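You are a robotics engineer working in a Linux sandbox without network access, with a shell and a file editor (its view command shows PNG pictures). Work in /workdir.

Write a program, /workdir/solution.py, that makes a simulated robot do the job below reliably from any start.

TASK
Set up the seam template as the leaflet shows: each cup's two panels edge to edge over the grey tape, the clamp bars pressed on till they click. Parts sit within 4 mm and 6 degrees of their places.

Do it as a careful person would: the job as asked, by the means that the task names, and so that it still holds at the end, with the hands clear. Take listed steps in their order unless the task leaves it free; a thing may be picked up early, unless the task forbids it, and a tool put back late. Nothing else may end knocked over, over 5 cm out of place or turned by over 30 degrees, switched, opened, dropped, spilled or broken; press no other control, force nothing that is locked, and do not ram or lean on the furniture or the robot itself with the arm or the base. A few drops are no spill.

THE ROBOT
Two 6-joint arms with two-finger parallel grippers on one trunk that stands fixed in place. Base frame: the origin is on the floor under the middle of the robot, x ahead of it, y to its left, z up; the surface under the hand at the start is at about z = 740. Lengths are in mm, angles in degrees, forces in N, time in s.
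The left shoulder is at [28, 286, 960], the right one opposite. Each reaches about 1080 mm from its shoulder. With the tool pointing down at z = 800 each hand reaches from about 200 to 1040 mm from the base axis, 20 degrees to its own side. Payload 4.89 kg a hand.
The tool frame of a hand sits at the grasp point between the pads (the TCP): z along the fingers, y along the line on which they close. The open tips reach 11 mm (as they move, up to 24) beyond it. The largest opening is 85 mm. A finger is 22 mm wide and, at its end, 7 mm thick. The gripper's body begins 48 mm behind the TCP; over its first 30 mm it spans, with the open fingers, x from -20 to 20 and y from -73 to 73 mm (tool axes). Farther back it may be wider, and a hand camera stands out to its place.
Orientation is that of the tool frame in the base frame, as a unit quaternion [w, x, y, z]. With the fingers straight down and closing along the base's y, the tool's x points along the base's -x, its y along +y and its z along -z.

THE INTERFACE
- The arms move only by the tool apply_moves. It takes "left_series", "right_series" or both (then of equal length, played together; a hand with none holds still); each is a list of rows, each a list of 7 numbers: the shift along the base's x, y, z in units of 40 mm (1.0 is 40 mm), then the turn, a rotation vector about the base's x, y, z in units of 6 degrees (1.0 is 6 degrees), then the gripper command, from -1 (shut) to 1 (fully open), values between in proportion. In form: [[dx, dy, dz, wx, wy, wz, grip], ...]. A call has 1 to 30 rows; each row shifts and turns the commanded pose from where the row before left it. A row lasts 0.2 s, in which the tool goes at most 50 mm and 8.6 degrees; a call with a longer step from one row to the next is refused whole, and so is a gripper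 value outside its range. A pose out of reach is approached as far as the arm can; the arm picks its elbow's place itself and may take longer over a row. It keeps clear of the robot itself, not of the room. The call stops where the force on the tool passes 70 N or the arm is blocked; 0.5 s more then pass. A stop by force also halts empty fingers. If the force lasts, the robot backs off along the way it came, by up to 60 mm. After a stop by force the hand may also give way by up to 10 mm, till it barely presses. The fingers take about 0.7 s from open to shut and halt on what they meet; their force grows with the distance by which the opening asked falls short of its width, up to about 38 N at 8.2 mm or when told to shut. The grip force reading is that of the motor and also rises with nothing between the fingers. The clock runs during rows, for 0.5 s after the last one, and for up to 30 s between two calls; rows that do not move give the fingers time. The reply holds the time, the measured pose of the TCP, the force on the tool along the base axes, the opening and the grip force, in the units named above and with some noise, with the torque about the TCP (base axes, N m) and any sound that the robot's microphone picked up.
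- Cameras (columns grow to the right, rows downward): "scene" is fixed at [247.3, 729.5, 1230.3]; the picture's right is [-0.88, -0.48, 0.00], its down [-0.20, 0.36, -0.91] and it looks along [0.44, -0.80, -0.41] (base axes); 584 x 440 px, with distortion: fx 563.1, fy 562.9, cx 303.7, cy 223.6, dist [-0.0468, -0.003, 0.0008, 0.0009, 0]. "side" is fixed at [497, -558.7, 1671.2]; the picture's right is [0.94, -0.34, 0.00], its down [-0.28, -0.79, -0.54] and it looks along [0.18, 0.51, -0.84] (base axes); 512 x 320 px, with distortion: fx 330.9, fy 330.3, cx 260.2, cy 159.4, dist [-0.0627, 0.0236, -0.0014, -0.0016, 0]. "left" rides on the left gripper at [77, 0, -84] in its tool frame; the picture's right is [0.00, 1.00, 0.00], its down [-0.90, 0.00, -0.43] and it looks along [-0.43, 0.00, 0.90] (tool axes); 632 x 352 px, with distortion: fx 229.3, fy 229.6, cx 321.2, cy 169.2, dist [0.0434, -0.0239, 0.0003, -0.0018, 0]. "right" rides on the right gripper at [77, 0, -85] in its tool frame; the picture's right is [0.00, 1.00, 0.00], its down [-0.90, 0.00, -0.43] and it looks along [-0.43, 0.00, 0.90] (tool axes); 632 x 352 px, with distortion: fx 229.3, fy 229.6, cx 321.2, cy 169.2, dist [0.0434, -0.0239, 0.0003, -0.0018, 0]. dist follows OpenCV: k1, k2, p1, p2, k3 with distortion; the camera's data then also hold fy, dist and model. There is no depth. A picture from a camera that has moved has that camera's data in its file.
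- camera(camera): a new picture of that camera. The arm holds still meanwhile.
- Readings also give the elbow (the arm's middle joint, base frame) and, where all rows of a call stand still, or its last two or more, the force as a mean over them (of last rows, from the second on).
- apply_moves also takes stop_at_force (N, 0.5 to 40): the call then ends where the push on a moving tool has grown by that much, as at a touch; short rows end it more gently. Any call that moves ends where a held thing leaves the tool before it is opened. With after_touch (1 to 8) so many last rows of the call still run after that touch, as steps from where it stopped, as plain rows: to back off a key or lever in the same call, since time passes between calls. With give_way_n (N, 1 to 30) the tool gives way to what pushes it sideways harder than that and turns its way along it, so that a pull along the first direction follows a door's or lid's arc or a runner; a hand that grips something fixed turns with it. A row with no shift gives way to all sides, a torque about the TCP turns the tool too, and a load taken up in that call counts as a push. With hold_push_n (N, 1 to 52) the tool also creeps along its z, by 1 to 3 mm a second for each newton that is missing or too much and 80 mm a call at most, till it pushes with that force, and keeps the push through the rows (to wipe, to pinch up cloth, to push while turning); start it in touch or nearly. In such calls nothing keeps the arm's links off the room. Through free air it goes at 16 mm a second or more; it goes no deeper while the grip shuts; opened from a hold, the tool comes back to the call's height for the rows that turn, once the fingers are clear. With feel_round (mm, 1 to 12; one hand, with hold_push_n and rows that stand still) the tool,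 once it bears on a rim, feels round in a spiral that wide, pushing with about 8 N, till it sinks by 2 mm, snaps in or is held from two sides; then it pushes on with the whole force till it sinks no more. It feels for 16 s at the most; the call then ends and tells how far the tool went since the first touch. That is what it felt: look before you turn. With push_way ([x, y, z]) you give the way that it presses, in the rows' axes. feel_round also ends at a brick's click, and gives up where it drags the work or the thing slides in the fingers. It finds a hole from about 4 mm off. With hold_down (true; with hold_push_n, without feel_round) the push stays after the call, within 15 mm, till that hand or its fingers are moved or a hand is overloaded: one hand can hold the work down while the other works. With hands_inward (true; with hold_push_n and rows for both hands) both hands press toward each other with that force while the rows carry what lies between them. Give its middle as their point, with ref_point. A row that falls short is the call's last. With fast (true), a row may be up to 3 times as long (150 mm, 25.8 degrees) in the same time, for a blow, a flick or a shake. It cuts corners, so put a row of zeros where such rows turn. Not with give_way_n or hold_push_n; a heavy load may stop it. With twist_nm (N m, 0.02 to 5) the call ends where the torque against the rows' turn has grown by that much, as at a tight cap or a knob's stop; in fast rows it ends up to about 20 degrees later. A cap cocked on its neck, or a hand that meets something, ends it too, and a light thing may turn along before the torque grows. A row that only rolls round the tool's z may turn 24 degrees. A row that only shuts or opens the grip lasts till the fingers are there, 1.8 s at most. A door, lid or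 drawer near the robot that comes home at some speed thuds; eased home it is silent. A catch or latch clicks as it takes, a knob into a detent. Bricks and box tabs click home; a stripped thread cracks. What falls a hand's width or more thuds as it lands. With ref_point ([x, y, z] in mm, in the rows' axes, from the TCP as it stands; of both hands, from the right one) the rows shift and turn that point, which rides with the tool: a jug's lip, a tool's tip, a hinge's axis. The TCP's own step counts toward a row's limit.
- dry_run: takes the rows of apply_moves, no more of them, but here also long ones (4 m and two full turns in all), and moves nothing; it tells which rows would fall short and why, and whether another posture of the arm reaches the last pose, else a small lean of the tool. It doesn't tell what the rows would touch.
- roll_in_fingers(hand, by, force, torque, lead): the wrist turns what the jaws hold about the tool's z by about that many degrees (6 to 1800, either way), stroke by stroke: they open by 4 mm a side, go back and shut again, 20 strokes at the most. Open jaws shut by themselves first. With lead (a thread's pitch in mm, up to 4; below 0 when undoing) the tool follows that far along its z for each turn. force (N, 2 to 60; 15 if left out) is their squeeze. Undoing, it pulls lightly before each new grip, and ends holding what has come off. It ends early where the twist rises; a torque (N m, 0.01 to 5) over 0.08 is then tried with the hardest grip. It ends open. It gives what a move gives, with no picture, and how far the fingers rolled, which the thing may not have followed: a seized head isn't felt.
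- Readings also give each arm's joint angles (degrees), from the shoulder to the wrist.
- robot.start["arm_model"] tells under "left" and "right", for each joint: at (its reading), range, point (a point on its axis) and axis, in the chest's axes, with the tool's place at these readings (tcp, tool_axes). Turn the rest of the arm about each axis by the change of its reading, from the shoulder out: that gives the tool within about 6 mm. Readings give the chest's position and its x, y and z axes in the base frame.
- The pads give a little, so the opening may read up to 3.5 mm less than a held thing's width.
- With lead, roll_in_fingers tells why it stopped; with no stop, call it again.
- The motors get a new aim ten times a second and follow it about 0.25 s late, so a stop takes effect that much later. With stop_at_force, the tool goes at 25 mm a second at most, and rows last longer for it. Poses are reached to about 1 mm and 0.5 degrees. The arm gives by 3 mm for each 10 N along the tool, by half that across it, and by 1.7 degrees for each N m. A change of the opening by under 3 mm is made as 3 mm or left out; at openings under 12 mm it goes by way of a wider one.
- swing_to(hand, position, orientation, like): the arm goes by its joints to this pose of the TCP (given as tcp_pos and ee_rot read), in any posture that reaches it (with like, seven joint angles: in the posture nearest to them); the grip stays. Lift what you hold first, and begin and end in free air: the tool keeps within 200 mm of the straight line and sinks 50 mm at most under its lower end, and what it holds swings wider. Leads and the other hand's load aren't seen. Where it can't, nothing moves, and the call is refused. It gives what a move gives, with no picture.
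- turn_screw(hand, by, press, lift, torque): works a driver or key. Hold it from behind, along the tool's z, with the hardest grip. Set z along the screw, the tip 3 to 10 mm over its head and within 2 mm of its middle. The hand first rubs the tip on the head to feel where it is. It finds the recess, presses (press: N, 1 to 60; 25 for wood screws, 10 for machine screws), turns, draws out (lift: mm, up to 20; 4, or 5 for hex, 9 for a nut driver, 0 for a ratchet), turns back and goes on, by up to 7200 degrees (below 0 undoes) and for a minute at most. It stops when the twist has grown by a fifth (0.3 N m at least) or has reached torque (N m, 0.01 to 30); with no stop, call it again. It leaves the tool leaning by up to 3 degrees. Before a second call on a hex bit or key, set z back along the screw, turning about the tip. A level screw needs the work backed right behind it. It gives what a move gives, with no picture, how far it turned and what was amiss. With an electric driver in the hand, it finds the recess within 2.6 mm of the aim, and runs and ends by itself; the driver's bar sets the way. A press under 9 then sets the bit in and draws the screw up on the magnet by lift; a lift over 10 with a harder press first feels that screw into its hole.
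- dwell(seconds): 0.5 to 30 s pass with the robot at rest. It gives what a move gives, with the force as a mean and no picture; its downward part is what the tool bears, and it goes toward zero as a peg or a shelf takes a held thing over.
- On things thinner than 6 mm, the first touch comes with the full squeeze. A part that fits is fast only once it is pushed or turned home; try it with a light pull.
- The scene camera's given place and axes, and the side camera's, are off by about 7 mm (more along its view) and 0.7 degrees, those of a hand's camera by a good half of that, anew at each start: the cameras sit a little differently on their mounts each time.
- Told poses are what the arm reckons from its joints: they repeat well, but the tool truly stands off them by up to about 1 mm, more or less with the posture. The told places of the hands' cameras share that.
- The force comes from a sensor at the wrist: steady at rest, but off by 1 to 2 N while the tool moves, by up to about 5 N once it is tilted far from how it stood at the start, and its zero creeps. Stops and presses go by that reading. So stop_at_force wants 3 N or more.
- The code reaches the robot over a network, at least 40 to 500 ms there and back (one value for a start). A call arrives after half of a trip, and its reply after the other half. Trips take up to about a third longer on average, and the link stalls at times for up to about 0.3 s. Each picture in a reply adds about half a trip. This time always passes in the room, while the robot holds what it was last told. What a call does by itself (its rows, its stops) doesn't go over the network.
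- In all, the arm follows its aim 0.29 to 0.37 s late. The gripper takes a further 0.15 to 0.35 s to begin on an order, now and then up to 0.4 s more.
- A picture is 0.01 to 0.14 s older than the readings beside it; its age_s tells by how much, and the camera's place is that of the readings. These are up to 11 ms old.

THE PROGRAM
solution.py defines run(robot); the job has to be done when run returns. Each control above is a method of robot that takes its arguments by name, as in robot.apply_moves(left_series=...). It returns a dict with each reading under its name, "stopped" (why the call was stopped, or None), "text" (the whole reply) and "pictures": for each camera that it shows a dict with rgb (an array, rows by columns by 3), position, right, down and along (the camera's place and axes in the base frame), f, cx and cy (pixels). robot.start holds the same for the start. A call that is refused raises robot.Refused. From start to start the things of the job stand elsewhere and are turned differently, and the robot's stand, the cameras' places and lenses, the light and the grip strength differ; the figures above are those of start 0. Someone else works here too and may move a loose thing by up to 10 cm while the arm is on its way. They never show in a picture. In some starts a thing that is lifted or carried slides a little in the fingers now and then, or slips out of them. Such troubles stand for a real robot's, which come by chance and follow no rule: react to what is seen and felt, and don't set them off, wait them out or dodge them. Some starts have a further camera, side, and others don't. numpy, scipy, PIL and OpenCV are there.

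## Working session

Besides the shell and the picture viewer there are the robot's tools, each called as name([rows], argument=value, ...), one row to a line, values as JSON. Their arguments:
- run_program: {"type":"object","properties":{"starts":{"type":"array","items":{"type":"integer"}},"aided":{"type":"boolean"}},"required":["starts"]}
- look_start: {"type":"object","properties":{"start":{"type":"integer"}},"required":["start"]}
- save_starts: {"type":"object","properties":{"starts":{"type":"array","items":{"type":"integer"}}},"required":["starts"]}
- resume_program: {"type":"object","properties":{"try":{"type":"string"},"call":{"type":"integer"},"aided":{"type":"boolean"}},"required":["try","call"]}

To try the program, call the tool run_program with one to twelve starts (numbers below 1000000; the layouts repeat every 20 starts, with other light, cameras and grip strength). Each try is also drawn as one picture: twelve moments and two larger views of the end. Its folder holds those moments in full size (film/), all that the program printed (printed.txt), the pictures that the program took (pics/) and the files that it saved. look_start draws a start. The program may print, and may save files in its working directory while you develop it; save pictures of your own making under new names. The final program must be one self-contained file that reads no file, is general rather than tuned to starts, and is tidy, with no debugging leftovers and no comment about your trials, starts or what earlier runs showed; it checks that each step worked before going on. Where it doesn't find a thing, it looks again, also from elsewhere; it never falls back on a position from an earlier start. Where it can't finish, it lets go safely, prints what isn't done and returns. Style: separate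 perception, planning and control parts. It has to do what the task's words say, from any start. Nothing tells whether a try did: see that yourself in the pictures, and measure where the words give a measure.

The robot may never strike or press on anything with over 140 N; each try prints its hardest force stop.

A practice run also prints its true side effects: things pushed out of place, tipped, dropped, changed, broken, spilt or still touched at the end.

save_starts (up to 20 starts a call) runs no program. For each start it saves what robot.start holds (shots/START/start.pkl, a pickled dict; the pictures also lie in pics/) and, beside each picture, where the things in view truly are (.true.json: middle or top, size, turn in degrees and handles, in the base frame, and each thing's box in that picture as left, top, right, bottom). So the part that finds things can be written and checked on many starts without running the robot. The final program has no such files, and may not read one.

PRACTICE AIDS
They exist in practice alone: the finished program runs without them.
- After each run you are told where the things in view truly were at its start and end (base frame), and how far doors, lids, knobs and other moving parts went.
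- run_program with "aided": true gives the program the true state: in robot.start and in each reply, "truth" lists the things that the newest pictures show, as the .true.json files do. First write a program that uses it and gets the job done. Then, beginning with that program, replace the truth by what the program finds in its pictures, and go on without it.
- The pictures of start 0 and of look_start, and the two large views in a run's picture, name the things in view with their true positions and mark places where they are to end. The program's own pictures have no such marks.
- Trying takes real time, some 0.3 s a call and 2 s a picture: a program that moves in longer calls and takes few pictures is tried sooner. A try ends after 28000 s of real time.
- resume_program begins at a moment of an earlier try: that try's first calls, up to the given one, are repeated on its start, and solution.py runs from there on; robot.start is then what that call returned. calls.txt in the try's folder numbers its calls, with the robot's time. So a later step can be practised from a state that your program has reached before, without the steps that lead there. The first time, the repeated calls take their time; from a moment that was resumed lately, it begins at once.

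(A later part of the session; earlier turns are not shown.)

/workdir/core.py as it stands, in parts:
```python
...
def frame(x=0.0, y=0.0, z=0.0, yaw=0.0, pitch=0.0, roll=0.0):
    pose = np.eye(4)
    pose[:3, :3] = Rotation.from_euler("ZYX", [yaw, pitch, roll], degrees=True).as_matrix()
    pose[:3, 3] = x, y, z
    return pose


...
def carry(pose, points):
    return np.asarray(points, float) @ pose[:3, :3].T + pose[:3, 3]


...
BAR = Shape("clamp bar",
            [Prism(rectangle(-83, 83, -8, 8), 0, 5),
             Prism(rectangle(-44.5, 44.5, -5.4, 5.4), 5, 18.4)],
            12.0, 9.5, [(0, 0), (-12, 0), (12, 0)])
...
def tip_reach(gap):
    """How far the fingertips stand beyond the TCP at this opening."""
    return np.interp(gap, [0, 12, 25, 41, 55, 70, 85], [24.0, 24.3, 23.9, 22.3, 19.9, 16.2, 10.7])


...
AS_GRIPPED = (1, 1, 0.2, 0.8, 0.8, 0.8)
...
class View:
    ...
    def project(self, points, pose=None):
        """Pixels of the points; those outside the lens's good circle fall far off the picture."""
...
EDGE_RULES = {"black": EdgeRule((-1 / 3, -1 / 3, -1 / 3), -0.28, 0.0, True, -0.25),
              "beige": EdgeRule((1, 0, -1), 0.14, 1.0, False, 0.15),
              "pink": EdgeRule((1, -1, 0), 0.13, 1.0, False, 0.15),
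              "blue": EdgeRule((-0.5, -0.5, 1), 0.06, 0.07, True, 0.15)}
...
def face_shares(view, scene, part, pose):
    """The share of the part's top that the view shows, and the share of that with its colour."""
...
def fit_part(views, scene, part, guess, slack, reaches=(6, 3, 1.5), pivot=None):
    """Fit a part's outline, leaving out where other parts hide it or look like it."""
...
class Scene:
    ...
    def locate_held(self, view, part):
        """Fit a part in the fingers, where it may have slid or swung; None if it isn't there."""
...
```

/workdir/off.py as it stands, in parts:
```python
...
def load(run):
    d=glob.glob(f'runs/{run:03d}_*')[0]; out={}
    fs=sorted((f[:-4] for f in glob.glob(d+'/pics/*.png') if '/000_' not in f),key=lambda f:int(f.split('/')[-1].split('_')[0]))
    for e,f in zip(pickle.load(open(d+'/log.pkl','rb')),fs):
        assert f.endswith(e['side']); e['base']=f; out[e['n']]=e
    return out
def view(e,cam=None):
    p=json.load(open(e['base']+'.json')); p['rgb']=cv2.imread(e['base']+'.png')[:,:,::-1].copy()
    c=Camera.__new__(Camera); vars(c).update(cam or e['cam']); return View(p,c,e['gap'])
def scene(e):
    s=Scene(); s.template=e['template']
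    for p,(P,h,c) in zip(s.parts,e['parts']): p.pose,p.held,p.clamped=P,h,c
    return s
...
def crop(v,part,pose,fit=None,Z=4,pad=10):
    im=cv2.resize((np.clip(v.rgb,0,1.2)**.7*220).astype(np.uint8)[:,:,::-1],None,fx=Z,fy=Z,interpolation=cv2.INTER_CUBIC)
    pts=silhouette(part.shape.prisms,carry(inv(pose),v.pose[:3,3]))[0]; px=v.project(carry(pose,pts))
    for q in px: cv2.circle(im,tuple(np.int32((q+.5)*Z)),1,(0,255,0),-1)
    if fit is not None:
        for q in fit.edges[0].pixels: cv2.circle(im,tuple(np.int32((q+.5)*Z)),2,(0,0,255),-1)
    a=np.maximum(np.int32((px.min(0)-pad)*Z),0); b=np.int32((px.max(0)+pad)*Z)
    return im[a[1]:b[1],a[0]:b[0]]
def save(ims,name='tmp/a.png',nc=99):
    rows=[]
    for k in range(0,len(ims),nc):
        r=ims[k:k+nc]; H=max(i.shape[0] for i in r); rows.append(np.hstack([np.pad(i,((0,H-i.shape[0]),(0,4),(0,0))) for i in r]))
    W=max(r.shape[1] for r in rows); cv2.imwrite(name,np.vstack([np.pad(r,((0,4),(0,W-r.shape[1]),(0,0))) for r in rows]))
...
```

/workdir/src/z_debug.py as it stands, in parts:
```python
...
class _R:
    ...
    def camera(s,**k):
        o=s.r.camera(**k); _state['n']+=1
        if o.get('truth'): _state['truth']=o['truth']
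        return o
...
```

```bash
cd /workdir && cut -c1-200 runs/010_start1/trace.txt | grep -v '^  #' | grep -v '^left_\|^right_\|^chest\|joints allow' | sed -n 18,200p
```

```text
    mount [ 7.5 -3.6 -3.3] [-0.3   0.26 -0.21] [784.3 4.9 756.5 | 0.1 t0.0] err 0.35 [(np.float64(0.92), 657), (np.float64(0.99), 569), (np.float64(0.92), 598), (np.float64(0.99), 437), (np.float64(0.
    update 3.6s template [784.0 4.9 756.5 | 0.0 t0.0]
      * 3 beige slim panel None -> [639.1 -294.1 756.5 | -0.0 t0.0] err [-0.9  0.4  1. ] yaw -0.0 tilt 0
      * 11 clamp bar None -> [548.7 -126.0 748.5 | 81.2 t0.0] err [0.7 1.  3. ] yaw 0.2 tilt 15
    update 2.0s template [784.3 4.6 756.5 | 0.1 t0.0]
      * 1 black slim panel None -> [794.4 -345.0 756.5 | 0.2 t0.0] err [-0.6 -0.5  1. ] yaw 0.2 tilt 0
      * 6 clamp bar [671.1 -115.3 730.3 | 88.6 t5.0] -> [661.1 -99.7 748.5 | 90.2 t0.0] err [-0.9  0.3  1. ] yaw 0.2 tilt 0
    update 0.4s template [784.4 4.9 756.5 | 0.1 t0.0]
      * 7 clamp bar [625.1 -113.1 733.4 | 89.4 t3.1] -> [618.8 -100.0 748.5 | 90.1 t0.0] err [-1.2 -0.   1. ] yaw 0.1 tilt 0
    update 0.1s template [784.3 4.9 756.5 | 0.1 t0.0]
    update 0.1s template [784.3 5.1 756.5 | 0.1 t0.0]
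> fetch black wide panel [0.0 128.0 0.0 | 0.0 t0.0]
> examine black wide panel left
    update 0.1s template [785.2 6.2 756.5 | 0.1 t0.0]
    locate black wide panel 1 [794.6 248.4 756.5 | 0.1 t0.0] on T [9.6 242.2 -0.0 | 0.0 t0.0] sup 1.00/114 err [-0.5  0.9  1. ] yaw 0.1 tilt 0
    held black wide panel ('change [ 1.   0.8 -1.2] [ 2.2  0.  -0.4]', 'err [ 1.   1.1 -0.6] yaw 0.6 tilt 3')
    update 0.1s template [785.2 6.5 756.5 | 0.1 t0.0]
> set_down
> inspect black
    update 0.1s template [785.5 5.6 756.5 | 0.1 t0.0]
    locate black wide panel 1 [784.9 134.4 756.5 | 0.3 t0.0] on T [-0.4 128.8 -0.0 | 0.1 t0.0] sup 1.00/103 err [-0.3 -0.1  1. ] yaw 0.3 tilt 0
> fetch black slim panel [0.0 115.0 0.0 | 0.0 t0.0]
> examine black slim panel right
    update 0.1s template [784.1 4.6 756.5 | 0.0 t0.0]
    locate black slim panel 1 [793.9 -344.9 756.5 | -0.0 t0.0] on T [9.6 -349.5 -0.0 | -0.1 t0.0] sup 0.99/116 err [-1.1 -0.4  1. ] yaw -0.0 tilt 0
    held black slim panel ('change [ 1.  -0.8 -0.4] [-2.5 -0.7 -0.4]', 'err [-0.  -0.2 -0.9] yaw -0.6 tilt 5')
    update 0.1s template [784.6 5.1 756.5 | 0.0 t0.0]
Trying again: something is in the way of the black slim panel.
> recover
    update 0.1s template [784.0 5.3 756.5 | 0.0 t0.0]
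> fetch black slim panel [0.0 115.0 0.0 | 0.0 t0.0]
> examine black slim panel right
    update 0.1s template [784.2 5.2 756.5 | 0.1 t0.0]
    locate black slim panel 1 [794.0 -345.2 756.5 | 0.1 t0.0] on T [9.3 -350.4 0.0 | 0.0 t0.0] sup 0.98/116 err [-1.   0.3  1. ] yaw 0.1 tilt 0
    held black slim panel ('change [ 0.6 -0.1  0.8] [ 1.8 -0.3 -0. ]', 'err [-1.1  0.1  0.1] yaw -0.1 tilt 2')
    update 0.1s template [784.3 5.3 756.5 | 0.0 t0.0]
> set_down
> inspect black
    update 0.2s template [785.1 5.6 756.5 | 0.1 t0.0]
    locate black wide panel 1 [784.4 134.2 756.5 | 0.1 t0.0] on T [-0.6 128.6 -0.0 | 0.0 t0.0] sup 1.00/103 err [-0.6 -0.3  1. ] yaw 0.1 tilt 0
    locate black slim panel 1 [784.2 120.4 756.5 | 0.8 t0.0] on T [-0.8 114.8 -0.0 | 0.8 t0.0] sup 0.95/116 err [-0.5 -0.1  1. ] yaw -0.2 tilt 0
> push_seam_shut black
> inspect black
    update 0.1s template [785.6 5.9 756.5 | 0.1 t0.0]
    locate black wide panel 1 [784.5 133.8 756.5 | 0.7 t0.0] on T [-0.9 127.9 -0.0 | 0.5 t0.0] sup 1.00/42 err [-0.8 -0.7  1. ] yaw 0.7 tilt 0
    locate black slim panel 1 [784.8 135.5 756.5 | -1.0 t0.0] on T [-0.5 129.6 -0.0 | -1.1 t0.0] sup 1.00/48 err [-1.5  1.   1. ] yaw -1.0 tilt 0
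> push_seam_shut black
> inspect black
    update 0.1s template [785.5 5.9 756.5 | 0.1 t0.0]
    locate black wide panel 1 [784.5 135.0 756.5 | 0.8 t0.0] on T [-0.7 129.1 -0.0 | 0.7 t0.0] sup 1.00/60 err [-0.9 -0.5  1. ] yaw 0.8 tilt 0
    locate black slim panel 1 [784.6 136.6 756.5 | 0.3 t0.0] on T [-0.6 130.7 -0.0 | 0.2 t0.0] sup 1.00/64 err [-0.3  1.1  1. ] yaw 0.3 tilt 0
> push_seam_shut black
> inspect black
    update 0.2s template [785.3 5.9 756.5 | 0.1 t0.0]
    locate black wide panel 1 [784.4 135.3 756.5 | 0.7 t0.0] on T [-0.6 129.4 -0.0 | 0.6 t0.0] sup 1.00/63 err [-0.9 -0.2  1. ] yaw 0.7 tilt 0
    locate black slim panel 1 [784.7 136.9 756.5 | 0.5 t0.0] on T [-0.4 131.0 -0.0 | 0.4 t0.0] sup 1.00/65 err [-1.1  0.4  1. ] yaw 0.5 tilt 0
> push_seam_shut black
> inspect black
    update 0.2s template [785.3 5.4 756.5 | 0.1 t0.0]
    locate black wide panel 1 [784.6 138.5 756.5 | 0.8 t0.0] on T [-0.4 133.0 -0.0 | 0.6 t0.0] sup 1.00/57 err [-0.8 -0.   1. ] yaw 0.8 tilt 0
    locate black slim panel 1 [785.1 138.7 756.5 | 0.6 t0.0] on T [0.1 133.2 -0.0 | 0.5 t0.0] sup 1.00/67 err [-0.7  0.2  1. ] yaw 0.6 tilt 0
> fetch black wide panel [0.0 128.0 0.0 | 0.0 t0.0]
> clear_way black wide panel [0.0 128.0 0.0 | 0.0 t0.0]
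> drag black slim panel [0.1 108.2 0.0 | 0.5 t0.0]
> examine black slim panel
    update 0.2s template [785.1 5.6 756.5 | 0.2 t0.0]
    locate black slim panel 1 [785.8 114.6 756.5 | -0.1 t0.0] on T [1.0 109.0 -0.0 | -0.2 t0.0] sup 0.97/116 err [-0.2  0.1  1. ] yaw -0.1 tilt 0
> examine black wide panel left
    update 0.1s template [785.2 5.5 756.5 | 0.1 t0.0]
    locate black wide panel 1 [784.1 138.5 756.5 | 0.6 t0.0] on T [-1.0 133.1 -0.0 | 0.5 t0.0] sup 0.98/114 err [-1.2  0.   1. ] yaw 0.6 tilt 0
    held black wide panel ('change [ 1.9  0.3 -0.1] [-0.5  0.5  0.1]', 'err [ 0.4  0.5 -0.3] yaw 0.3 tilt 1')
    update 0.1s template [785.4 5.7 756.5 | 0.1 t0.0]
> set_down
> inspect black
    update 0.1s template [785.3 5.6 756.5 | 0.1 t0.0]
    locate black wide panel 1 [784.0 133.7 756.3 | 0.3 t3.4] on T [-1.1 128.2 -0.2 | 0.2 t3.4] sup 1.00/96 err [-0.1  0.3 -0.6] yaw 0.3 tilt 0
    locate black wide panel 2 [784.1 133.8 756.5 | 0.3 t0.0] on T [-1.0 128.2 -0.0 | 0.2 t0.0] sup 0.93/213 err [0.  0.3 1. ] yaw 0.3 tilt 0
    locate black slim panel 1 [785.7 114.8 756.5 | -0.1 t0.0] on T [0.6 109.2 -0.0 | -0.1 t0.0] sup 0.92/116 err [-0.3  0.3  1. ] yaw -0.1 tilt 0
> push_seam_shut black
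> inspect black
    update 0.2s template [785.3 5.6 756.5 | 0.1 t0.0]
    locate black wide panel 1 [784.1 137.6 756.5 | 2.0 t0.0] on T [-0.9 132.0 -0.0 | 1.9 t0.0] sup 1.00/62 err [-0.9  0.1  1. ] yaw 0.0 tilt 0
    locate black slim panel 1 [786.7 137.0 756.5 | 0.3 t0.0] on T [1.6 131.3 -0.0 | 0.2 t0.0] sup 0.96/72 err [-1.2  0.5  1. ] yaw 0.3 tilt 0
> fetch beige wide panel [0.0 -2.0 0.0 | 0.0 t0.0]
> examine beige wide panel left
    update 0.1s template [785.3 6.2 756.5 | 0.1 t0.0]
    locate beige wide panel 1 [793.8 347.8 756.5 | 0.1 t0.0] on T [8.8 341.7 -0.0 | 0.1 t0.0] sup 1.00/112 err [-1.2  0.3  1. ] yaw 0.1 tilt 0
    held beige wide panel ('change [-0.4  0.4  0.2] [-0.5 -0.3  0.3]', 'err [-1.1  0.3  0.2] yaw 0.4 tilt 1')
    update 0.1s template [785.1 5.5 756.5 | 0.1 t0.0]
> set_down
> inspect beige
    update 0.2s template [785.1 5.1 756.5 | 0.1 t0.0]
    locate beige wide panel 1 [786.5 2.8 756.5 | 0.1 t0.0] on T [1.5 -2.3 -0.0 | 0.0 t0.0] sup 0.98/104 err [-0.5  0.3  1. ] yaw 0.1 tilt 0
> fetch beige slim panel [0.0 -15.0 0.0 | 0.0 t0.0]
> examine beige slim panel right
    update 0.1s template [783.8 5.4 756.5 | 0.0 t0.0]
    locate beige slim panel 1 [638.9 -294.2 756.5 | 0.0 t0.0] on T [-145.1 -299.6 -0.0 | 0.0 t0.0] sup 1.00/114 err [-1.1  0.3  1. ] yaw 0.0 tilt 0
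    held beige slim panel ('change [ 0.4 -0.3  0.3] [ 1.1 -0.2  0.7]', 'err [-0.3 -0.3  0. ] yaw -0.3 tilt 1')
    update 0.1s template [784.6 5.3 756.5 | 0.1 t0.0]
> set_down
> inspect beige
    update 0.2s template [784.4 5.5 756.5 | 0.1 t0.0]
    locate beige wide panel 1 [785.9 3.5 756.5 | 0.1 t0.0] on T [1.5 -2.0 -0.0 | 0.0 t0.0] sup 0.93/98 err [-1.1  1.   1. ] yaw 0.1 tilt 0
    locate beige slim panel 1 [784.2 -8.5 756.5 | 0.0 t0.0] on T [-0.2 -14.0 -0.0 | -0.0 t0.0] sup 1.00/114 err [-0.8 -0.   1. ] yaw 0.0 tilt 0
> push_seam_shut beige
> inspect beige
    update 0.1s template [784.4 5.5 756.5 | 0.1 t0.0]
    locate beige wide panel 1 [786.0 5.2 756.5 | 0.1 t0.0] on T [1.6 -0.2 -0.0 | 0.0 t0.0] sup 1.00/64 err [-1.   0.7  1. ] yaw 0.1 tilt 0
    locate beige slim panel 1 [785.2 5.9 756.5 | -0.2 t0.0] on T [0.8 0.4 -0.0 | -0.3 t0.0] sup 1.00/54 err [-0.9  0.4  1. ] yaw -0.2 tilt 0
> fetch pink wide panel [0.0 -132.0 0.0 | 0.0 t0.0]
> examine pink wide panel left
    update 0.1s template [784.4 5.5 756.5 | 0.1 t0.0]
    locate pink wide panel 1 [639.0 297.7 756.5 | 0.1 t0.0] on T [-145.2 292.4 -0.0 | 0.1 t0.0] sup 1.00/112 err [-1.1  0.2  1. ] yaw 0.1 tilt 0
    held pink wide panel ('change [ 0.8  0.2 -0.5] [ 0.8  0.4 -0.2]', 'err [ 0.2  0.8 -0.1] yaw -0.1 tilt 2')
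    update 0.1s template [784.6 5.4 756.5 | 0.2 t0.0]
> set_down
> inspect pink
    update 0.1s template [784.5 5.6 756.5 | 0.0 t0.0]
    locate pink wide panel 1 [784.9 -126.7 756.5 | 0.4 t0.0] on T [0.3 -132.3 -0.0 | 0.4 t0.0] sup 0.89/96 err [-0.3  0.8  1. ] yaw -0.6 tilt 0
> fetch pink slim panel [0.0 -145.0 0.0 | 0.0 t0.0]
> examine pink slim panel right
    update 0.1s template [784.4 5.7 756.5 | 0.0 t0.0]
    locate pink slim panel 1 [794.1 -244.0 756.5 | -0.0 t0.0] on T [9.5 -249.7 -0.0 | -0.0 t0.0] sup 1.00/114 err [-0.9  0.5  1. ] yaw -0.0 tilt 0
    held pink slim panel ('change [0.3 0.  0.3] [ 1.1  0.1 -0.1]', 'err [-1.2  0.9  0.3] yaw 0.1 tilt 1')
    update 0.1s template [784.3 6.0 756.5 | 0.1 t0.0]
> set_down
> inspect pink
    update 0.2s template [784.4 5.8 756.5 | 0.1 t0.0]
    locate pink wide panel 1 [784.8 -126.6 756.5 | 0.4 t0.0] on T [0.2 -132.4 -0.0 | 0.4 t0.0] sup 0.89/96 err [-0.4  0.9  1. ] yaw -0.6 tilt 0
    locate pink slim panel 1 [784.0 -138.7 756.5 | 0.4 t0.0] on T [-0.6 -144.5 -0.0 | 0.3 t0.0] sup 1.00/114 err [-0.9  0.8  1. ] yaw 0.4 tilt 0
> push_seam_shut pink
> inspect pink
    update 0.1s template [784.3 5.9 756.5 | 0.1 t0.0]
    locate pink wide panel 1 [784.5 -125.9 756.5 | 0.2 t0.0] on T [0.1 -131.9 -0.0 | 0.2 t0.0] sup 1.00/39 err [-1.6  0.6  1. ] yaw 0.2 tilt 0
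    locate pink slim panel 1 [784.6 -124.6 756.5 | -0.8 t0.0] on T [0.1 -130.6 -0.0 | -0.8 t0.0] sup 1.00/43 err [-1.7  0.9  1. ] yaw -0.8 tilt 0
> clamp black [0.0 152.0 5.0 | 0.0 t0.0]
> fetch clamp bar [0.0 152.0 5.0 | 0.0 t0.0]
> examine clamp bar left
    update 0.1s template [783.4 6.3 756.5 | 0.1 t0.0]
    locate clamp bar 1 [567.9 62.6 748.5 | 103.8 t0.0] on T [-215.4 56.8 -8.0 | 103.6 t0.0] sup 1.00/62 err [-1.1  0.6  1. ] yaw -0.2 tilt 0
    held clamp bar ('change [-0.5  0.2 -0. ] [ 0.1 -0.2  0.1]', 'err [-0.4 -0.2  0.5] yaw -0.0 tilt 1')
    update 0.1s template [785.5 4.8 756.5 | 0.1 t0.0]
      * 0 black wide panel [782.2 138.3 756.5 | 2.1 t0.0] -> [784.2 136.8 756.5 | 2.1 t0.0] err [-0.8 -0.7  1. ] yaw 0.1 tilt 0
      * 1 black slim panel [784.8 137.7 756.5 | 0.4 t0.0] -> [786.8 136.1 756.5 | 0.4 t0.0] err [-1.1 -0.4  1. ] yaw 0.4 tilt 0
      * 2 beige wide panel [785.0 6.1 756.5 | 0.1 t0.0] -> [787.1 4.6 756.5 | 0.2 t0.0] err [-0.   0.1  1. ] yaw 0.2 tilt 0
      * 3 beige slim panel [784.2 6.8 756.5 | -0.2 t0.0] -> [786.2 5.2 756.5 | -0.1 t0.0] err [ 0.2 -0.3  1. ] yaw -0.1 tilt 0
      * 4 pink wide panel [783.8 -125.5 756.5 | 0.3 t0.0] -> [785.8 -127.1 756.5 | 0.3 t0.0] err [-0.3 -0.6  1. ] yaw 0.3 tilt 0
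      * 5 pink slim panel [783.8 -124.2 756.5 | -0.7 t0.0] -> [785.9 -125.8 756.5 | -0.7 t0.0] err [-0.3 -0.3  1. ] yaw -0.7 tilt 0
> thread (0, 0) [785.0 157.0 795.9 | -179.9 t179.8]
> clamp black [0.0 108.0 5.0 | 0.0 t0.0]
> fetch clamp bar [0.0 108.0 5.0 | 0.0 t0.0]
> examine clamp bar left
    update 0.1s template [784.0 6.3 756.5 | 0.1 t0.0]
      * 0 black wide panel [784.2 136.8 756.5 | 2.1 t0.0] -> [782.8 138.3 756.5 | 2.1 t0.0] err [-2.2  0.8  1. ] yaw 0.1 tilt 0
      * 1 black slim panel [786.8 136.1 756.5 | 0.4 t0.0] -> [785.4 137.6 756.5 | 0.3 t0.0] err [-2.5  1.1  1. ] yaw 0.3 tilt 0
      * 2 beige wide panel [787.1 4.6 756.5 | 0.2 t0.0] -> [785.6 6.1 756.5 | 0.1 t0.0] err [-1.5  1.6  1. ] yaw 0.1 tilt 0
      * 3 beige slim panel [786.2 5.2 756.5 | -0.1 t0.0] -> [784.7 6.7 756.5 | -0.2 t0.0] err [-1.3  1.2  1. ] yaw -0.2 tilt 0
      * 4 pink wide panel [785.8 -127.1 756.5 | 0.3 t0.0] -> [784.3 -125.6 756.5 | 0.3 t0.0] err [-1.9  0.9  1. ] yaw 0.3 tilt 0
      * 5 pink slim panel [785.9 -125.8 756.5 | -0.7 t0.0] -> [784.3 -124.3 756.5 | -0.7 t0.0] err [-1.9  1.2  1. ] yaw -0.7 tilt 0
      * 10 clamp bar [785.1 156.8 761.5 | -179.9 t0.0] -> [783.7 158.3 761.5 | -179.9 t0.0] err [-1.3  1.3  0. ] yaw 0.1 tilt 0
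    locate clamp bar 1 [619.0 111.2 748.5 | 90.1 t0.0] on T [-164.8 105.2 -8.0 | 90.0 t0.0] sup 1.00/62 err [-1.   1.2  1. ] yaw 0.1 tilt 0
    held clamp bar ('change [-1.   0.  -0.1] [-0.  -0.1  0.1]', 'err [ 0.2 -0.4 -0.2] yaw 0.2 tilt 0')
    update 0.1s template [785.3 4.7 756.5 | 0.1 t0.0]
      * 0 black wide panel [782.8 138.3 756.5 | 2.1 t0.0] -> [784.1 136.7 756.5 | 2.1 t0.0] err [-0.9 -0.9  1. ] yaw 0.1 tilt 0
      * 1 black slim panel [785.4 137.6 756.5 | 0.3 t0.0] -> [786.7 136.0 756.5 | 0.4 t0.0] err [-1.2 -0.5  1. ] yaw 0.4 tilt 0
      * 2 beige wide panel [785.6 6.1 756.5 | 0.1 t0.0] -> [786.9 4.4 756.5 | 0.2 t0.0] err [-0.1 -0.1  1. ] yaw 0.2 tilt 0
      * 3 beige slim panel [784.7 6.7 756.5 | -0.2 t0.0] -> [786.1 5.1 756.5 | -0.1 t0.0] err [ 0.  -0.4  1. ] yaw -0.1 tilt 0
      * 4 pink wide panel [784.3 -125.6 756.5 | 0.3 t0.0] -> [785.7 -127.2 756.5 | 0.3 t0.0] err [-0.5 -0.7  1. ] yaw 0.3 tilt 0
      * 5 pink slim panel [784.3 -124.3 756.5 | -0.7 t0.0] -> [785.8 -125.9 756.5 | -0.7 t0.0] err [-0.5 -0.4  1. ] yaw -0.7 tilt 0
      * 10 clamp bar [783.7 158.3 761.5 | -179.9 t0.0] -> [785.0 156.7 761.5 | -179.9 t0.0] err [-0.  -0.3  0. ] yaw 0.1 tilt 0
> thread (1.5, 1.0) [784.2 112.7 795.9 | 180.0 t179.9]
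the left tool went since the first touch: [-0.3, -0.1, -6.5]
stopped in row 2 (left hand): it sank and bears again, or is held from two sides; the commanded pose is now the measured one
> clamp beige [0.0 22.0 5.0 | 0.0 t0.0]
> fetch clamp bar [0.0 22.0 5.0 | 0.0 t0.0]
> examine clamp bar right
    update 0.1s template [784.0 5.4 756.5 | -0.1 t0.0]
      * 4 pink wide panel [785.7 -127.2 756.5 | 0.3 t0.0] -> [783.8 -126.4 756.5 | 0.1 t0.0] err [-2.2  0.1  1. ] yaw 0.1 tilt 0
      * 5 pink slim panel [785.8 -125.9 756.5 | -0.7 t0.0] -> [783.9 -125.2 756.5 | -0.9 t0.0] err [-2.5  0.3  1. ] yaw -0.9 tilt 0
    locate clamp bar 1 [547.7 -126.4 748.5 | 81.1 t0.0] on T [-236.1 -132.3 -8.0 | 81.2 t0.0] sup 0.92/62 err [-0.3  0.6  3. ] yaw 0.1 tilt 15
    held clamp bar ('change [-0.4 -2.2 -0.2] [-1.8 -1.6  0.4]', 'err [-0.5 -0.7  3.3] yaw 0.4 tilt 13')
    update 0.1s template [784.5 5.5 756.5 | 0.1 t0.0]
> thread (0, 0) [786.2 28.6 795.6 | 179.7 t177.6]
```

```bash
cd /workdir && sed -n '/#232 /,/#252 /p' runs/010_start6/trace.txt | grep '^  #' | cut -c1-130
sed -i "s|    d=glob.glob(f'runs/{run:03d}_\*')\[0\]; out={}|    d=glob.glob(f'runs/{run:03d}_*')[0] if isinstance(run,int) else 'runs/'+run; out={}|" off.py
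cat > t14.py <<'E'
from off import *
L=load('010_start6'); ims=[]
for n,e in L.items():
    s=scene(e)
    held=[p for p in s.parts if p.held and p.shape is BAR]
    if not held or n>275: continue
    v=view(e); p=held[0]; p.pose=v.tool@e['hold']
    pivot=v.tool@frame(z=tip_reach(v.gap)-3)
    f=fit_part([v],s,p,p.pose,AS_GRIPPED,(4,2.5,1.5),pivot)
    print(n,e['side'],'as gripped',round(f.support,2),f.count,np.round((inv(p.pose)@f.pose)[:3,3],1))
    if n in(213,250,253): ims.append(crop(v,p,f.pose,f,Z=4))
    if n==250:
        P=s.locate_held(v,p); f=fit_part([v],s,p,P,AS_GRIPPED,(1.5,),pivot); print(f.support,f.count); ims.append(crop(v,p,f.pose,f,Z=4))
save(ims)
E
python t14.py
```

```text
  #232 picture left
  #233 518s l n4 g- [787.0, 78.2, 819.0] F [0.8, -1.0, -0.9] gap 12.5   
  #234 520s l n4 g6.0 [785.9, 77.7, 805.7] F [0.8, -0.8, -0.4] gap 12.5   
  #235 523s l n17 g6.0 [786.3, 77.7, 797.3] F [0.1, -0.7, 1.0] gap 12.5  stopped in row 14 (left hand): the force on the tool chan
  #236 526s l n13 g22.0 [786.1, 77.2, 795.5] F [0.4, -0.9, 0.9] gap 12.0 snap stopped in row 11 (left hand): the force on the tool
  #237 528s l n3 g- [785.9, 77.4, 795.0] F [0.1, -0.6, -0.3] gap 22.0   
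  #238 531s l n10 g- [785.7, 77.6, 875.0] F [0.4, -0.7, -0.7] gap 22.0   
  #239 535s l n13 g- [519.5, 418.9, 959.4] F [0.4, -0.3, -1.6] gap 85.2   
  #240 539s r n16 g- [578.4, -60.0, 814.9] F [-0.1, 0.3, 1.2] gap 28.5   
  #241 picture right
  #242 547s r n29 g- [578.3, -49.9, 825.7] F [-0.2, 0.4, -0.5] gap 28.5   
  #243 picture right
  #244 549s r n4 g- [579.1, -50.6, 815.8] F [0.1, 0.1, 1.2] gap 28.5   
  #245 552s r n8 g6.0 [579.2, -50.7, 785.0] F [0.0, 1.5, 0.3] gap 28.5   
  #246 554s r n6 g3.5 [579.8, -49.9, 781.4] F [-0.4, 0.3, 0.2] gap 28.5   
  #247 556s r n3 g- [579.8, -49.9, 781.6] F [-0.1, 0.2, 1.0] gap 12.5   
  #248 559s r n9 g6.0 [579.8, -49.9, 819.3] F [0.8, 0.7, -0.7] gap 12.0   
  #249 563s r n16 g- [784.8, 33.1, 820.7] F [-0.8, 0.7, 0.1] gap 12.0   
  #250 picture right
  #251 565s r n4 g- [792.8, 32.9, 817.5] F [-0.7, 1.0, -0.3] gap 12.0   
  #252 picture right
198 left as gripped 1.0 56 [ 0.9  0.8 -0.1]
213 left as gripped 1.0 56 [ 0.9 -0.4  0.2]
232 left as gripped 1.0 56 [ 0.7  0.9 -0.3]
250 right as gripped 0.0 52 [-0.4 -0.3  0. ]
0.75 52
252 right as gripped 0.75 52 [-0.   0.3  0. ]
255 right as gripped 0.0 52 [-0. -0. -0.]
272 right as gripped 0.0 57 [-0.3  0.1  0. ]
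275 right as gripped 0.75 53 [-0.2  0.1  0. ]
```

View /workdir/tmp/a.png

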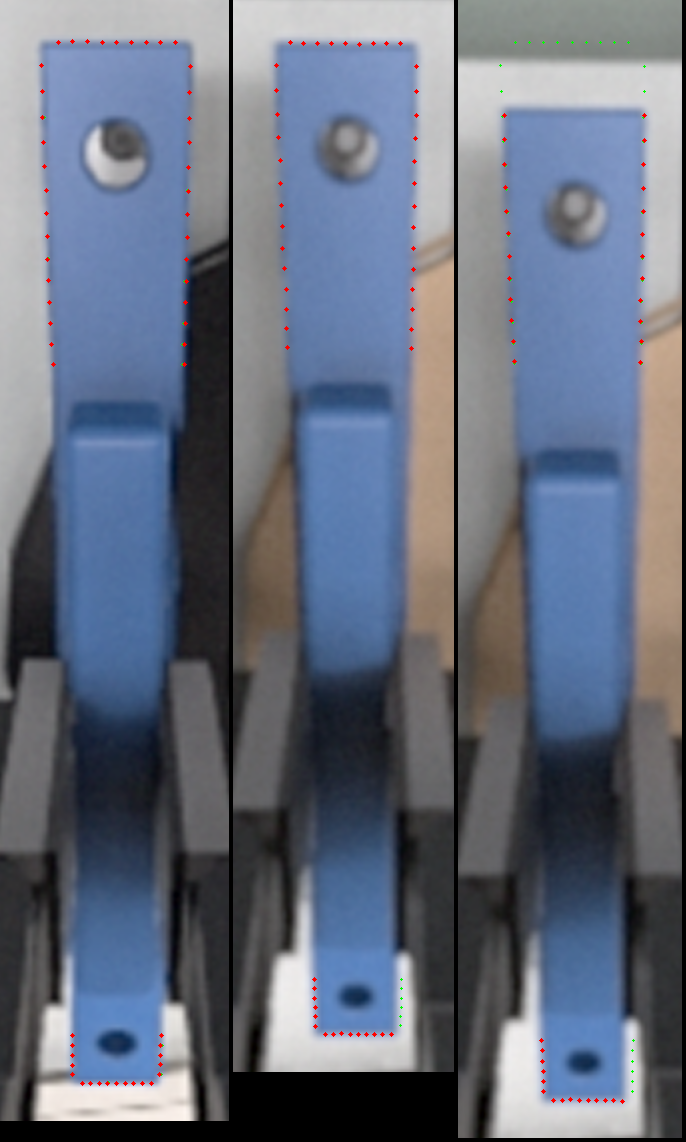

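```bash
cd /workdir && cat > t15.py <<'E'
from off import *
L=load('010_start6')
for n in (213,250):
    e=L[n]; s=scene(e); p=[p for p in s.parts if p.held][0]; v=view(e); p.pose=v.tool@e['hold']
    pivot=v.tool@frame(z=tip_reach(v.gap)-3)
    f=fit_part([v],s,p,p.pose,AS_GRIPPED,(4,2.5,1.5),pivot)
    print(face_shares(v,s,p,f.pose), v.camera.white)
    for x in (-78,78):
        px=v.project(carry(f.pose,[(x,-8,5),(x,8,5)])); print(x,px.round(1).tolist())
        r=int(round(px[0,1])); a,b=sorted(px[:,0]); cols=np.arange(int(a)-3,int(b)+5)
        print(cols[0],(v.rgb[r,cols]@np.float32(EDGE_RULES['blue'].mix)*100).astype(int)); print('   ',v.picture['rgb'][r,cols,0])
E
python t15.py
```

```text
(np.float64(1.0), np.float64(0.6808510638297872)) [145.04 146.67 150.26]
-78 [[330.9, 301.2], [308.5, 301.2]]
305 [-1  0  3 14 27 37 42 44 44 44 44 44 42 41 40 40 41 43 43 44 45 46 46 46 42 30 17  5 -1 -3]
    [133 132 129 106  68  47  43  44  45  46  45  45  47  48  48  48  47  45  46  48  46  45  45  46  49  58  70  77  79  79]
78 [[338.1, 59.1], [301.3, 58.9]]
298 [ 0  1  7 16 26 30 31 32 32 31 31 31 31 31 31 30 30 30 30 30 30 29 29 29 30 29 30 30 30 30 30 30 30 30 31 32 32 31 31 26 17  8  2  0  0]
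    [122 121 114  81  60  68  70  68  67  67  67  67  66  65  64  63  63  63  64  63  61  61  62  62  60  61  60  59  59  58  57  57  56  56  55  56  56  55  56  56  58  73  85  87  88]
(np.float64(1.0), np.float64(0.5824468085106383)) [190.35 189.73 182.8 ]
-78 [[325.0, 291.7], [303.5, 291.7]]
300 [ 0  0  6 16 28 38 43 44 43 43 42 42 41 40 40 40 41 42 43 43 43 43 39 32 21  9  2  0  0]
    [204 201 186 150  97  63  58  57  58  58  58  61  63  65  62  61  60  60  59  59  59  60  62  77 123 167 189 181 132]
78 [[328.7, 61.2], [293.9, 60.9]]
290 [ 0  0  2  9 18 25 30 32 32 31 31 32 31 31 32 32 30 31 31 32 32 31 31 31 31 32 32 32 32 32 32 32 32 32 32 32 32 31 25 16  8  2  0]
    [126 125 124 109  84  70  71  71  72  73  74  74  75  75  74  75  76  75  77  80  80  80  81  80  79  79  81  82  83  84  85  86  85  85  86  87  88  87  90 121 155 166 167]
```

```bash
cd /workdir && ls -l --time-style=full-iso runs/010_start1 runs/010_start6 | cut -c30-; tail -3 runs/010_start1/printed.txt; grep -n 'feel\|since the first' runs/010_start1/trace.txt | cut -c1-150; awk '/^  #[0-9]+ [0-9]+s/{t=$2+0; d=t-p; p=t; if(d>7) print $1,d,$3,$4,$5}' runs/010_start1/trace.txt | tr '\n' ';'
```

```text
263 1970-01-01 00:00:00.000000000 +0000 calls.txt
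096 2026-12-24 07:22:32.761521845 +0000 film
835 1970-01-01 00:00:00.000000000 +0000 film.png
226 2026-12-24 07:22:01.211965431 +0000 log.pkl
096 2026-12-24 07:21:58.205465588 +0000 pics
339 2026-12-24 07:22:01.211965431 +0000 printed.txt
514 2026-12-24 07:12:36.223777022 +0000 solution.py
337 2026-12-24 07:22:01.210941372 +0000 trace.txt



604 1970-01-01 00:00:00.000000000 +0000 calls.txt
096 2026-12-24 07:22:35.617521716 +0000 film
068 1970-01-01 00:00:00.000000000 +0000 film.png
151 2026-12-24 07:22:08.561522931 +0000 log.pkl
288 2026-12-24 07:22:05.117624468 +0000 pics
931 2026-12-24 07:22:08.565522931 +0000 printed.txt
514 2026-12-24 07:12:36.359347277 +0000 solution.py
963 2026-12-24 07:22:08.559899339 +0000 trace.txt
The template is set up.
FINAL [('black', [-1.8, 2.1, 1.9], [1.7, 1.3, 0.2]), ('beige', [1.6, -0.2, 0.0], [0.7, 0.4, -0.3]), ('pink', [-0.0, -1.8, 0.2], [-0.2, -0.6, -0.8])]
calls 363 pictures 61 robot s 882.2 real s 564 cpu 31
475:the left tool went since the first touch: [-0.3, -0.1, -6.5]
527:the right tool went since the first touch: [-0.7, -2.3, -0.3]
563:the right tool went since the first touch: [-0.4, 0.5, -5.2]
#15 15 l n10 g-;#30 9 r n10 g-;#337 8 r n29 g-;
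```

```bash
cd /workdir && sed -n '/^> thread (0, 0) \[786.2 28.6/,$p' runs/010_start1/trace.txt | grep -v '^left_\|^right_\|^chest\|joints allow\|      \* ' | cut -c1-170 | head -110
```

```text
> thread (0, 0) [786.2 28.6 795.6 | 179.7 t177.6]
  #283 683s r n5 g6.0 [785.9, 29.1, 805.5] F [0.3, 0.0, 0.5] gap 13.2   
  #284 685s r n2 g- [786.0, 28.3, 806.4] F [0.1, 0.6, 0.1] gap 12.8   
  #285 688s r n16 g6.0 [786.9, 27.8, 800.3] F [0.2, -0.7, 2.2] gap 12.4  stopped in row 12 (right hand): the force on the tool change 
  #286 694s r n2 g- [786.3, 25.7, 799.5] F [1.3, 0.5, 1.0] gap 12.0  stopped in row 2 (right hand): it sank and bears again, or is held from two sides; the commanded pose
the right tool went since the first touch: [-0.7, -2.3, -0.3]
stopped in row 2 (right hand): it sank and bears again, or is held from two sides; the commanded pose is now the measured one
  #287 697s r n5 g- [785.8, 25.7, 821.4] F [0.5, -0.3, -0.8] gap 12.0   
  #288 699s r n4 g- [786.9, 28.3, 821.4] F [0.4, 0.0, 0.0] gap 12.0   
  #289 picture right
    held clamp bar ('change [-0.4  3.  -2.3] [ 1.2 -0.9 -0.2]', 'err [-0.8  1.3  0.4] yaw -0.3 tilt 1')
    update 0.1s template [784.3 6.5 756.5 | 0.1 t0.0]
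  #290 701s r n4 g- [786.6, 28.2, 824.5] F [0.8, -0.5, -0.4] gap 12.0   
  #291 704s r n4 g- [786.7, 27.4, 823.4] F [0.4, 0.0, 0.2] gap 12.0   
> thread (-0.5, -1.8) [786.9 27.3 798.0 | 179.8 t177.5]
  #292 705s r n4 g6.0 [785.9, 26.2, 808.8] F [0.6, 0.1, 0.6] gap 12.0   
  #293 707s r n2 g- [787.1, 25.3, 808.8] F [0.7, -0.3, 0.4] gap 12.0   
  #294 708s r n2 g- [786.3, 25.3, 809.0] F [0.9, -0.5, 0.1] gap 12.0   
  #295 711s r n17 g6.0 [786.8, 26.2, 805.4] F [1.4, 0.8, 1.4] gap 12.0  stopped in row 8 (right hand): the force on the tool changed 
  #296 714s r n2 g- [786.6, 26.5, 799.3] F [0.4, -0.4, 1.8] gap 12.0  stopped in row 2 (right hand): it sank and bears again, or is held from two sides; the commanded pos
the right tool went since the first touch: [-0.4, 0.5, -5.2]
stopped in row 2 (right hand): it sank and bears again, or is held from two sides; the commanded pose is now the measured one
  #297 717s r n13 g22.0 [786.9, 26.6, 798.1] F [-0.4, -1.2, 3.0] gap 12.0 snap stopped in row 10 (right hand): the force on the tool change 
  #298 719s r n3 g- [786.7, 26.5, 797.7] F [0.9, 0.1, 0.6] gap 22.0   
> clamp beige [0.0 -22.0 5.0 | 0.0 t0.0]
> fetch clamp bar [0.0 -22.0 5.0 | 0.0 t0.0]
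> examine clamp bar right
  #299 721s r n5 g- [787.0, 26.8, 811.1] F [0.5, -0.3, 0.2] gap 22.0   
  #300 726s r n16 g- [618.9, -100.8, 827.2] F [1.1, 0.4, 0.0] gap 28.0   
  #301 picture right
    update 0.1s template [785.5 5.0 756.5 | 0.1 t0.0]
    locate clamp bar 1 [620.5 -100.1 748.5 | 90.0 t0.0] on T [-165.1 -104.9 -8.0 | 89.9 t0.0] sup 1.00/62 err [ 0.5 -0.1  1. ] yaw -0.0 tilt 0
> examine clamp bar right
  #302 733s r n29 g- [621.4, -100.6, 827.1] F [0.6, 0.3, 0.4] gap 28.0   
  #303 picture right
    update 0.1s template [783.5 5.1 756.5 | 0.0 t0.0]
    locate clamp bar 1 [618.5 -100.1 748.5 | 90.0 t0.0] on T [-165.0 -105.1 -8.0 | 89.9 t0.0] sup 1.00/62 err [-1.5 -0.1  1. ] yaw -0.0 tilt 0
  #304 736s r n4 g- [618.4, -100.0, 817.2] F [0.9, 0.0, 1.1] gap 28.0   
  #305 739s r n8 g6.0 [618.2, -99.8, 786.5] F [0.8, -0.3, 0.6] gap 28.0   
  #306 741s r n6 g3.5 [619.5, -100.8, 782.5] F [0.7, 0.3, 0.4] gap 28.0   
  #307 743s r n3 g- [619.5, -100.8, 782.6] F [0.6, 0.1, 0.9] gap 12.0   
  #308 746s r n9 g6.0 [619.4, -100.5, 820.8] F [0.4, 0.0, -0.4] gap 12.0   
  #309 750s r n16 g- [782.4, -18.1, 820.3] F [0.1, -0.3, -0.5] gap 12.0   
  #310 picture right
    held clamp bar ('change [-0.4  0.6  0.1] [-0.  -0.5  0.2]', 'err [-0.3  0.9  0.6] yaw 0.3 tilt 1')
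    update 0.1s template [784.4 6.1 756.5 | 0.0 t0.0]
  #311 753s r n4 g- [782.2, -17.1, 823.2] F [0.4, -0.3, 0.0] gap 12.0   
  #312 755s r n4 g- [784.5, -16.8, 820.8] F [0.3, -0.8, 0.1] gap 12.0   
> thread (0, 0) [784.4 -16.6 795.5 | 179.8 t179.5]
  #313 757s r n4 g6.0 [784.7, -16.8, 805.8] F [0.5, -0.4, 0.5] gap 12.0   
  #314 761s r n16 g6.0 [784.7, -16.7, 796.9] F [0.1, -0.3, 1.9] gap 12.0  stopped in row 14 (right hand): the force on the tool change 
  #315 764s r n13 g22.0 [784.8, -17.2, 795.8] F [0.4, 0.0, 1.4] gap 12.0 snap stopped in row 11 (right hand): the force on the tool change 
  #316 766s r n3 g- [785.0, -16.9, 794.6] F [0.9, -0.3, 0.5] gap 22.0   
> clamp pink [0.0 -108.0 5.0 | 0.0 t0.0]
> fetch clamp bar [0.0 -108.0 5.0 | 0.0 t0.0]
> examine clamp bar right
  #317 769s r n5 g- [784.8, -16.9, 811.6] F [0.7, -0.3, -0.4] gap 22.0   
  #318 773s r n16 g- [661.4, -100.0, 827.1] F [1.1, 0.7, 0.4] gap 28.0   
  #319 picture right
    update 0.1s template [785.0 5.2 756.5 | 0.2 t0.0]
    locate clamp bar 1 [662.0 -100.0 748.5 | 90.0 t0.0] on T [-123.4 -104.7 -8.0 | 89.8 t0.0] sup 1.00/62 err [0. 0. 1.] yaw 0.0 tilt 0
  #320 776s r n4 g- [662.4, -99.6, 817.0] F [0.6, -0.2, 0.5] gap 28.0   
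  #321 778s r n8 g6.0 [661.5, -100.7, 787.0] F [0.1, 0.1, 0.5] gap 28.0   
  #322 780s r n2 g- [661.5, -99.6, 786.0] F [0.4, -0.2, 0.6] gap 28.0   
  #323 782s r n5 g3.5 [662.5, -99.9, 782.5] F [0.3, -0.3, 0.5] gap 28.0   
  #324 784s r n3 g- [662.4, -99.8, 782.4] F [0.4, -0.2, 0.8] gap 12.0   
  #325 787s r n9 g6.0 [662.4, -99.6, 821.5] F [0.4, 0.0, -0.7] gap 12.0   
  #326 791s r n16 g- [785.8, -103.0, 819.8] F [0.1, 0.0, -0.1] gap 12.0   
  #327 picture right
    held clamp bar ('change [ 1.1 -0.2  0. ] [0.1 0.1 0.2]', 'err [-0.5  0.4  0.3] yaw -0.2 tilt 1')
    update 0.1s template [784.5 5.9 756.5 | 0.1 t0.0]
  #328 794s r n4 g- [785.6, -101.9, 821.4] F [0.5, 0.1, -0.6] gap 12.0   
> thread (0, 0) [785.5 -102.3 795.4 | 179.9 t179.9]
  #329 796s r n5 g6.0 [785.6, -102.8, 806.4] F [0.5, -0.4, 0.4] gap 12.0   
  #330 797s r n2 g- [785.3, -102.3, 806.5] F [0.5, -0.3, 0.2] gap 12.0   
  #331 802s r n17 g6.0 [785.7, -102.7, 796.8] F [0.5, -0.3, 1.7] gap 12.0  stopped in row 15 (right hand): the force on the tool change 
  #332 804s r n13 g22.0 [785.6, -103.0, 795.6] F [-0.3, 0.0, 1.8] gap 12.0 snap stopped in row 10 (right hand): the force on the tool change 
  #333 806s r n3 g- [785.5, -102.0, 794.5] F [0.8, 0.2, 0.9] gap 22.0   
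> clamp pink [0.0 -152.0 5.0 | 0.0 t0.0]
> fetch clamp bar [0.0 -152.0 5.0 | 0.0 t0.0]
> examine clamp bar right
  #334 809s r n5 g- [785.3, -102.3, 811.8] F [0.5, -0.2, -1.0] gap 22.0   
  #335 813s r n16 g- [681.2, 114.1, 822.3] F [0.7, -0.6, 0.8] gap 28.0   
  #336 picture right
    update 0.0s template [783.9 4.8 756.5 | 0.0 t0.0]
    locate clamp bar 1 [660.2 109.9 748.5 | 90.1 t0.0] on T [-123.7 105.1 -8.0 | 90.1 t0.0] sup 1.00/69 err [-1.8 -0.1  1. ] yaw 0.1 tilt 0
> examine clamp bar right
  #337 821s r n29 g- [660.6, 108.3, 827.4] F [1.0, 0.0, 0.1] gap 28.0   
  #338 picture right
    update 0.0s template [785.1 4.8 756.5 | 0.0 t0.0]
    locate clamp bar 1 [661.7 110.1 748.5 | 90.0 t0.0] on T [-123.3 105.3 -8.0 | 90.0 t0.0] sup 1.00/62 err [-0.3  0.1  1. ] yaw 0.0 tilt 0
  #339 824s r n4 g- [661.3, 110.5, 817.3] F [0.7, -0.3, 0.2] gap 28.0   
  #340 827s r n8 g6.0 [662.3, 109.1, 786.2] F [0.3, -0.5, 0.8] gap 28.0   
  #341 828s r n2 g- [662.3, 110.1, 786.3] F [0.2, -0.4, 0.8] gap 28.0   
  #342 831s r n6 g3.5 [661.0, 109.8, 782.2] F [0.8, -0.1, 0.8] gap 28.0   
  #343 833s r n3 g- [661.0, 109.8, 782.5] F [0.2, -0.6, 0.9] gap 12.0   
  #344 836s r n9 g6.0 [661.1, 110.2, 820.8] F [0.6, 0.0, -0.6] gap 12.0   
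  #345 840s r n16 g- [786.5, -146.8, 820.4] F [0.8, 0.2, 0.5] gap 12.0   
  #346 picture right
    held clamp bar ('change [ 0.9 -0.1  0. ] [ 0.  -0.4  0.1]', 'err [-0.6  0.8  0.7] yaw 0.0 tilt 0')
    update 0.1s template [784.6 5.8 756.5 | 0.1 t0.0]
  #347 843s r n4 g- [785.7, -146.8, 821.8] F [0.4, 0.1, -0.3] gap 12.0   
> thread (0, 0) [786.1 -146.3 795.5 | 180.0 t179.6]
  #348 845s r n5 g6.0 [786.5, -145.6, 806.3] F [0.2, 0.0, 0.3] gap 12.0   
  #349 847s r n2 g- [785.8, -146.6, 806.0] F [0.5, -0.1, 0.2] gap 12.0   
  #350 850s r n16 g6.0 [785.9, -146.7, 797.1] F [0.7, -0.5, 1.9] gap 12.0  stopped in row 14 (right hand): the force on the tool change 
  #351 853s r n13 g22.0 [786.1, -147.1, 795.9] F [0.7, -0.3, 1.1] gap 12.0 snap stopped in row 10 (right hand): the force on the tool change 
  #352 856s r n3 g- [786.0, -147.0, 795.2] F [0.9, -0.6, 0.7] gap 22.0   
> review
> inspect pink
```

```bash
cd /workdir && for r in 010_start1 010_start6; do awk '/^> push_seam/{print; on=1; n=0; next} on&&/^  #.* g6.0/{l=$0} on&&/^> inspect/{print substr(l,1,70)} on&&/locate/{print substr($0,1,150); n++; if(n>=2) on=0}' runs/$r/trace.txt | sed 's/locate//; s/on T.*sup//' ; done
```

```text
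> push_seam_shut black
  #87 233s l n15 g6.0 [792.4, 88.0, 781.8] F [-0.3, -0.7, 0.3] gap 0.0
     black wide panel 1 [784.5 133.8 756.5 | 0.7 t0.0]  1.00/42 err [-0.8 -0.7  1. ] yaw 0.7 tilt 0
     black slim panel 1 [784.8 135.5 756.5 | -1.0 t0.0]  1.00/48 err [-1.5  1.   1. ] yaw -1.0 tilt 0
> push_seam_shut black
  #95 250s l n6 g6.0 [792.3, 89.6, 782.4] F [-0.2, -0.8, 0.3] gap 0.0 
     black wide panel 1 [784.5 135.0 756.5 | 0.8 t0.0]  1.00/60 err [-0.9 -0.5  1. ] yaw 0.8 tilt 0
     black slim panel 1 [784.6 136.6 756.5 | 0.3 t0.0]  1.00/64 err [-0.3  1.1  1. ] yaw 0.3 tilt 0
> push_seam_shut black
  #103 266s l n5 g6.0 [792.8, 90.1, 782.9] F [-0.3, -0.6, 0.0] gap 0.0
     black wide panel 1 [784.4 135.3 756.5 | 0.7 t0.0]  1.00/63 err [-0.9 -0.2  1. ] yaw 0.7 tilt 0
     black slim panel 1 [784.7 136.9 756.5 | 0.5 t0.0]  1.00/65 err [-1.1  0.4  1. ] yaw 0.5 tilt 0
> push_seam_shut black
  #111 282s l n6 g6.0 [792.9, 91.7, 782.5] F [-0.4, -0.7, 0.1] gap 0.0
     black wide panel 1 [784.6 138.5 756.5 | 0.8 t0.0]  1.00/57 err [-0.8 -0.   1. ] yaw 0.8 tilt 0
     black slim panel 1 [785.1 138.7 756.5 | 0.6 t0.0]  1.00/67 err [-0.7  0.2  1. ] yaw 0.6 tilt 0
> push_seam_shut black
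  #146 358s l n20 g6.0 [793.8, 91.1, 783.7] F [-0.4, -1.8, 2.9] gap 0.
     black wide panel 1 [784.1 137.6 756.5 | 2.0 t0.0]  1.00/62 err [-0.9  0.1  1. ] yaw 0.0 tilt 0
     black slim panel 1 [786.7 137.0 756.5 | 0.3 t0.0]  0.96/72 err [-1.2  0.5  1. ] yaw 0.3 tilt 0
> push_seam_shut beige
  #188 455s r n14 g6.0 [792.3, -41.0, 782.0] F [0.1, -0.3, 0.1] gap 0.
     beige wide panel 1 [786.0 5.2 756.5 | 0.1 t0.0]  1.00/64 err [-1.   0.7  1. ] yaw 0.1 tilt 0
     beige slim panel 1 [785.2 5.9 756.5 | -0.2 t0.0]  1.00/54 err [-0.9  0.4  1. ] yaw -0.2 tilt 0
> push_seam_shut pink
  #231 557s r n14 g6.0 [791.8, -171.9, 782.1] F [0.3, -0.7, 0.3] gap 0
     pink wide panel 1 [784.5 -125.9 756.5 | 0.2 t0.0]  1.00/39 err [-1.6  0.6  1. ] yaw 0.2 tilt 0
     pink slim panel 1 [784.6 -124.6 756.5 | -0.8 t0.0]  1.00/43 err [-1.7  0.9  1. ] yaw -0.8 tilt 0
> push_seam_shut black
  #86 209s l n15 g6.0 [792.4, 137.3, 780.7] F [0.5, -0.4, -0.7] gap 0.
     black wide panel 1 [784.1 183.0 755.1 | 0.8 t0.0]  1.00/57 err [-0.3 -0.5 -0.4] yaw 0.8 tilt 0
     black slim panel 1 [785.5 183.5 755.1 | -0.2 t0.0]  1.00/51 err [-0.6 -0.  -0.4] yaw -0.2 tilt 0
> push_seam_shut beige
  #135 307s r n15 g6.0 [792.5, 7.1, 780.6] F [0.8, 0.4, -0.5] gap 0.0 
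     beige wide panel 1 [786.9 52.8 755.1 | -0.2 t0.0]  1.00/40 err [-0.   0.3 -0.4] yaw -0.2 tilt 0
     beige slim panel 1 [786.8 53.8 755.1 | -0.7 t0.0]  1.00/48 err [ 0.5  0.3 -0.4] yaw -0.7 tilt 0
> push_seam_shut pink
  #180 402s r n14 g6.0 [793.5, -121.7, 781.1] F [0.0, 0.0, -0.4] gap 0
     pink wide panel 1 [787.0 -76.1 755.1 | 0.1 t0.0]  1.00/53 err [ 0.9 -0.6 -0.4] yaw 0.1 tilt 0
     pink slim panel 1 [786.4 -75.0 755.1 | -0.5 t0.0]  1.00/52 err [ 0.2  0.5 -0.4] yaw -0.5 tilt 0
```

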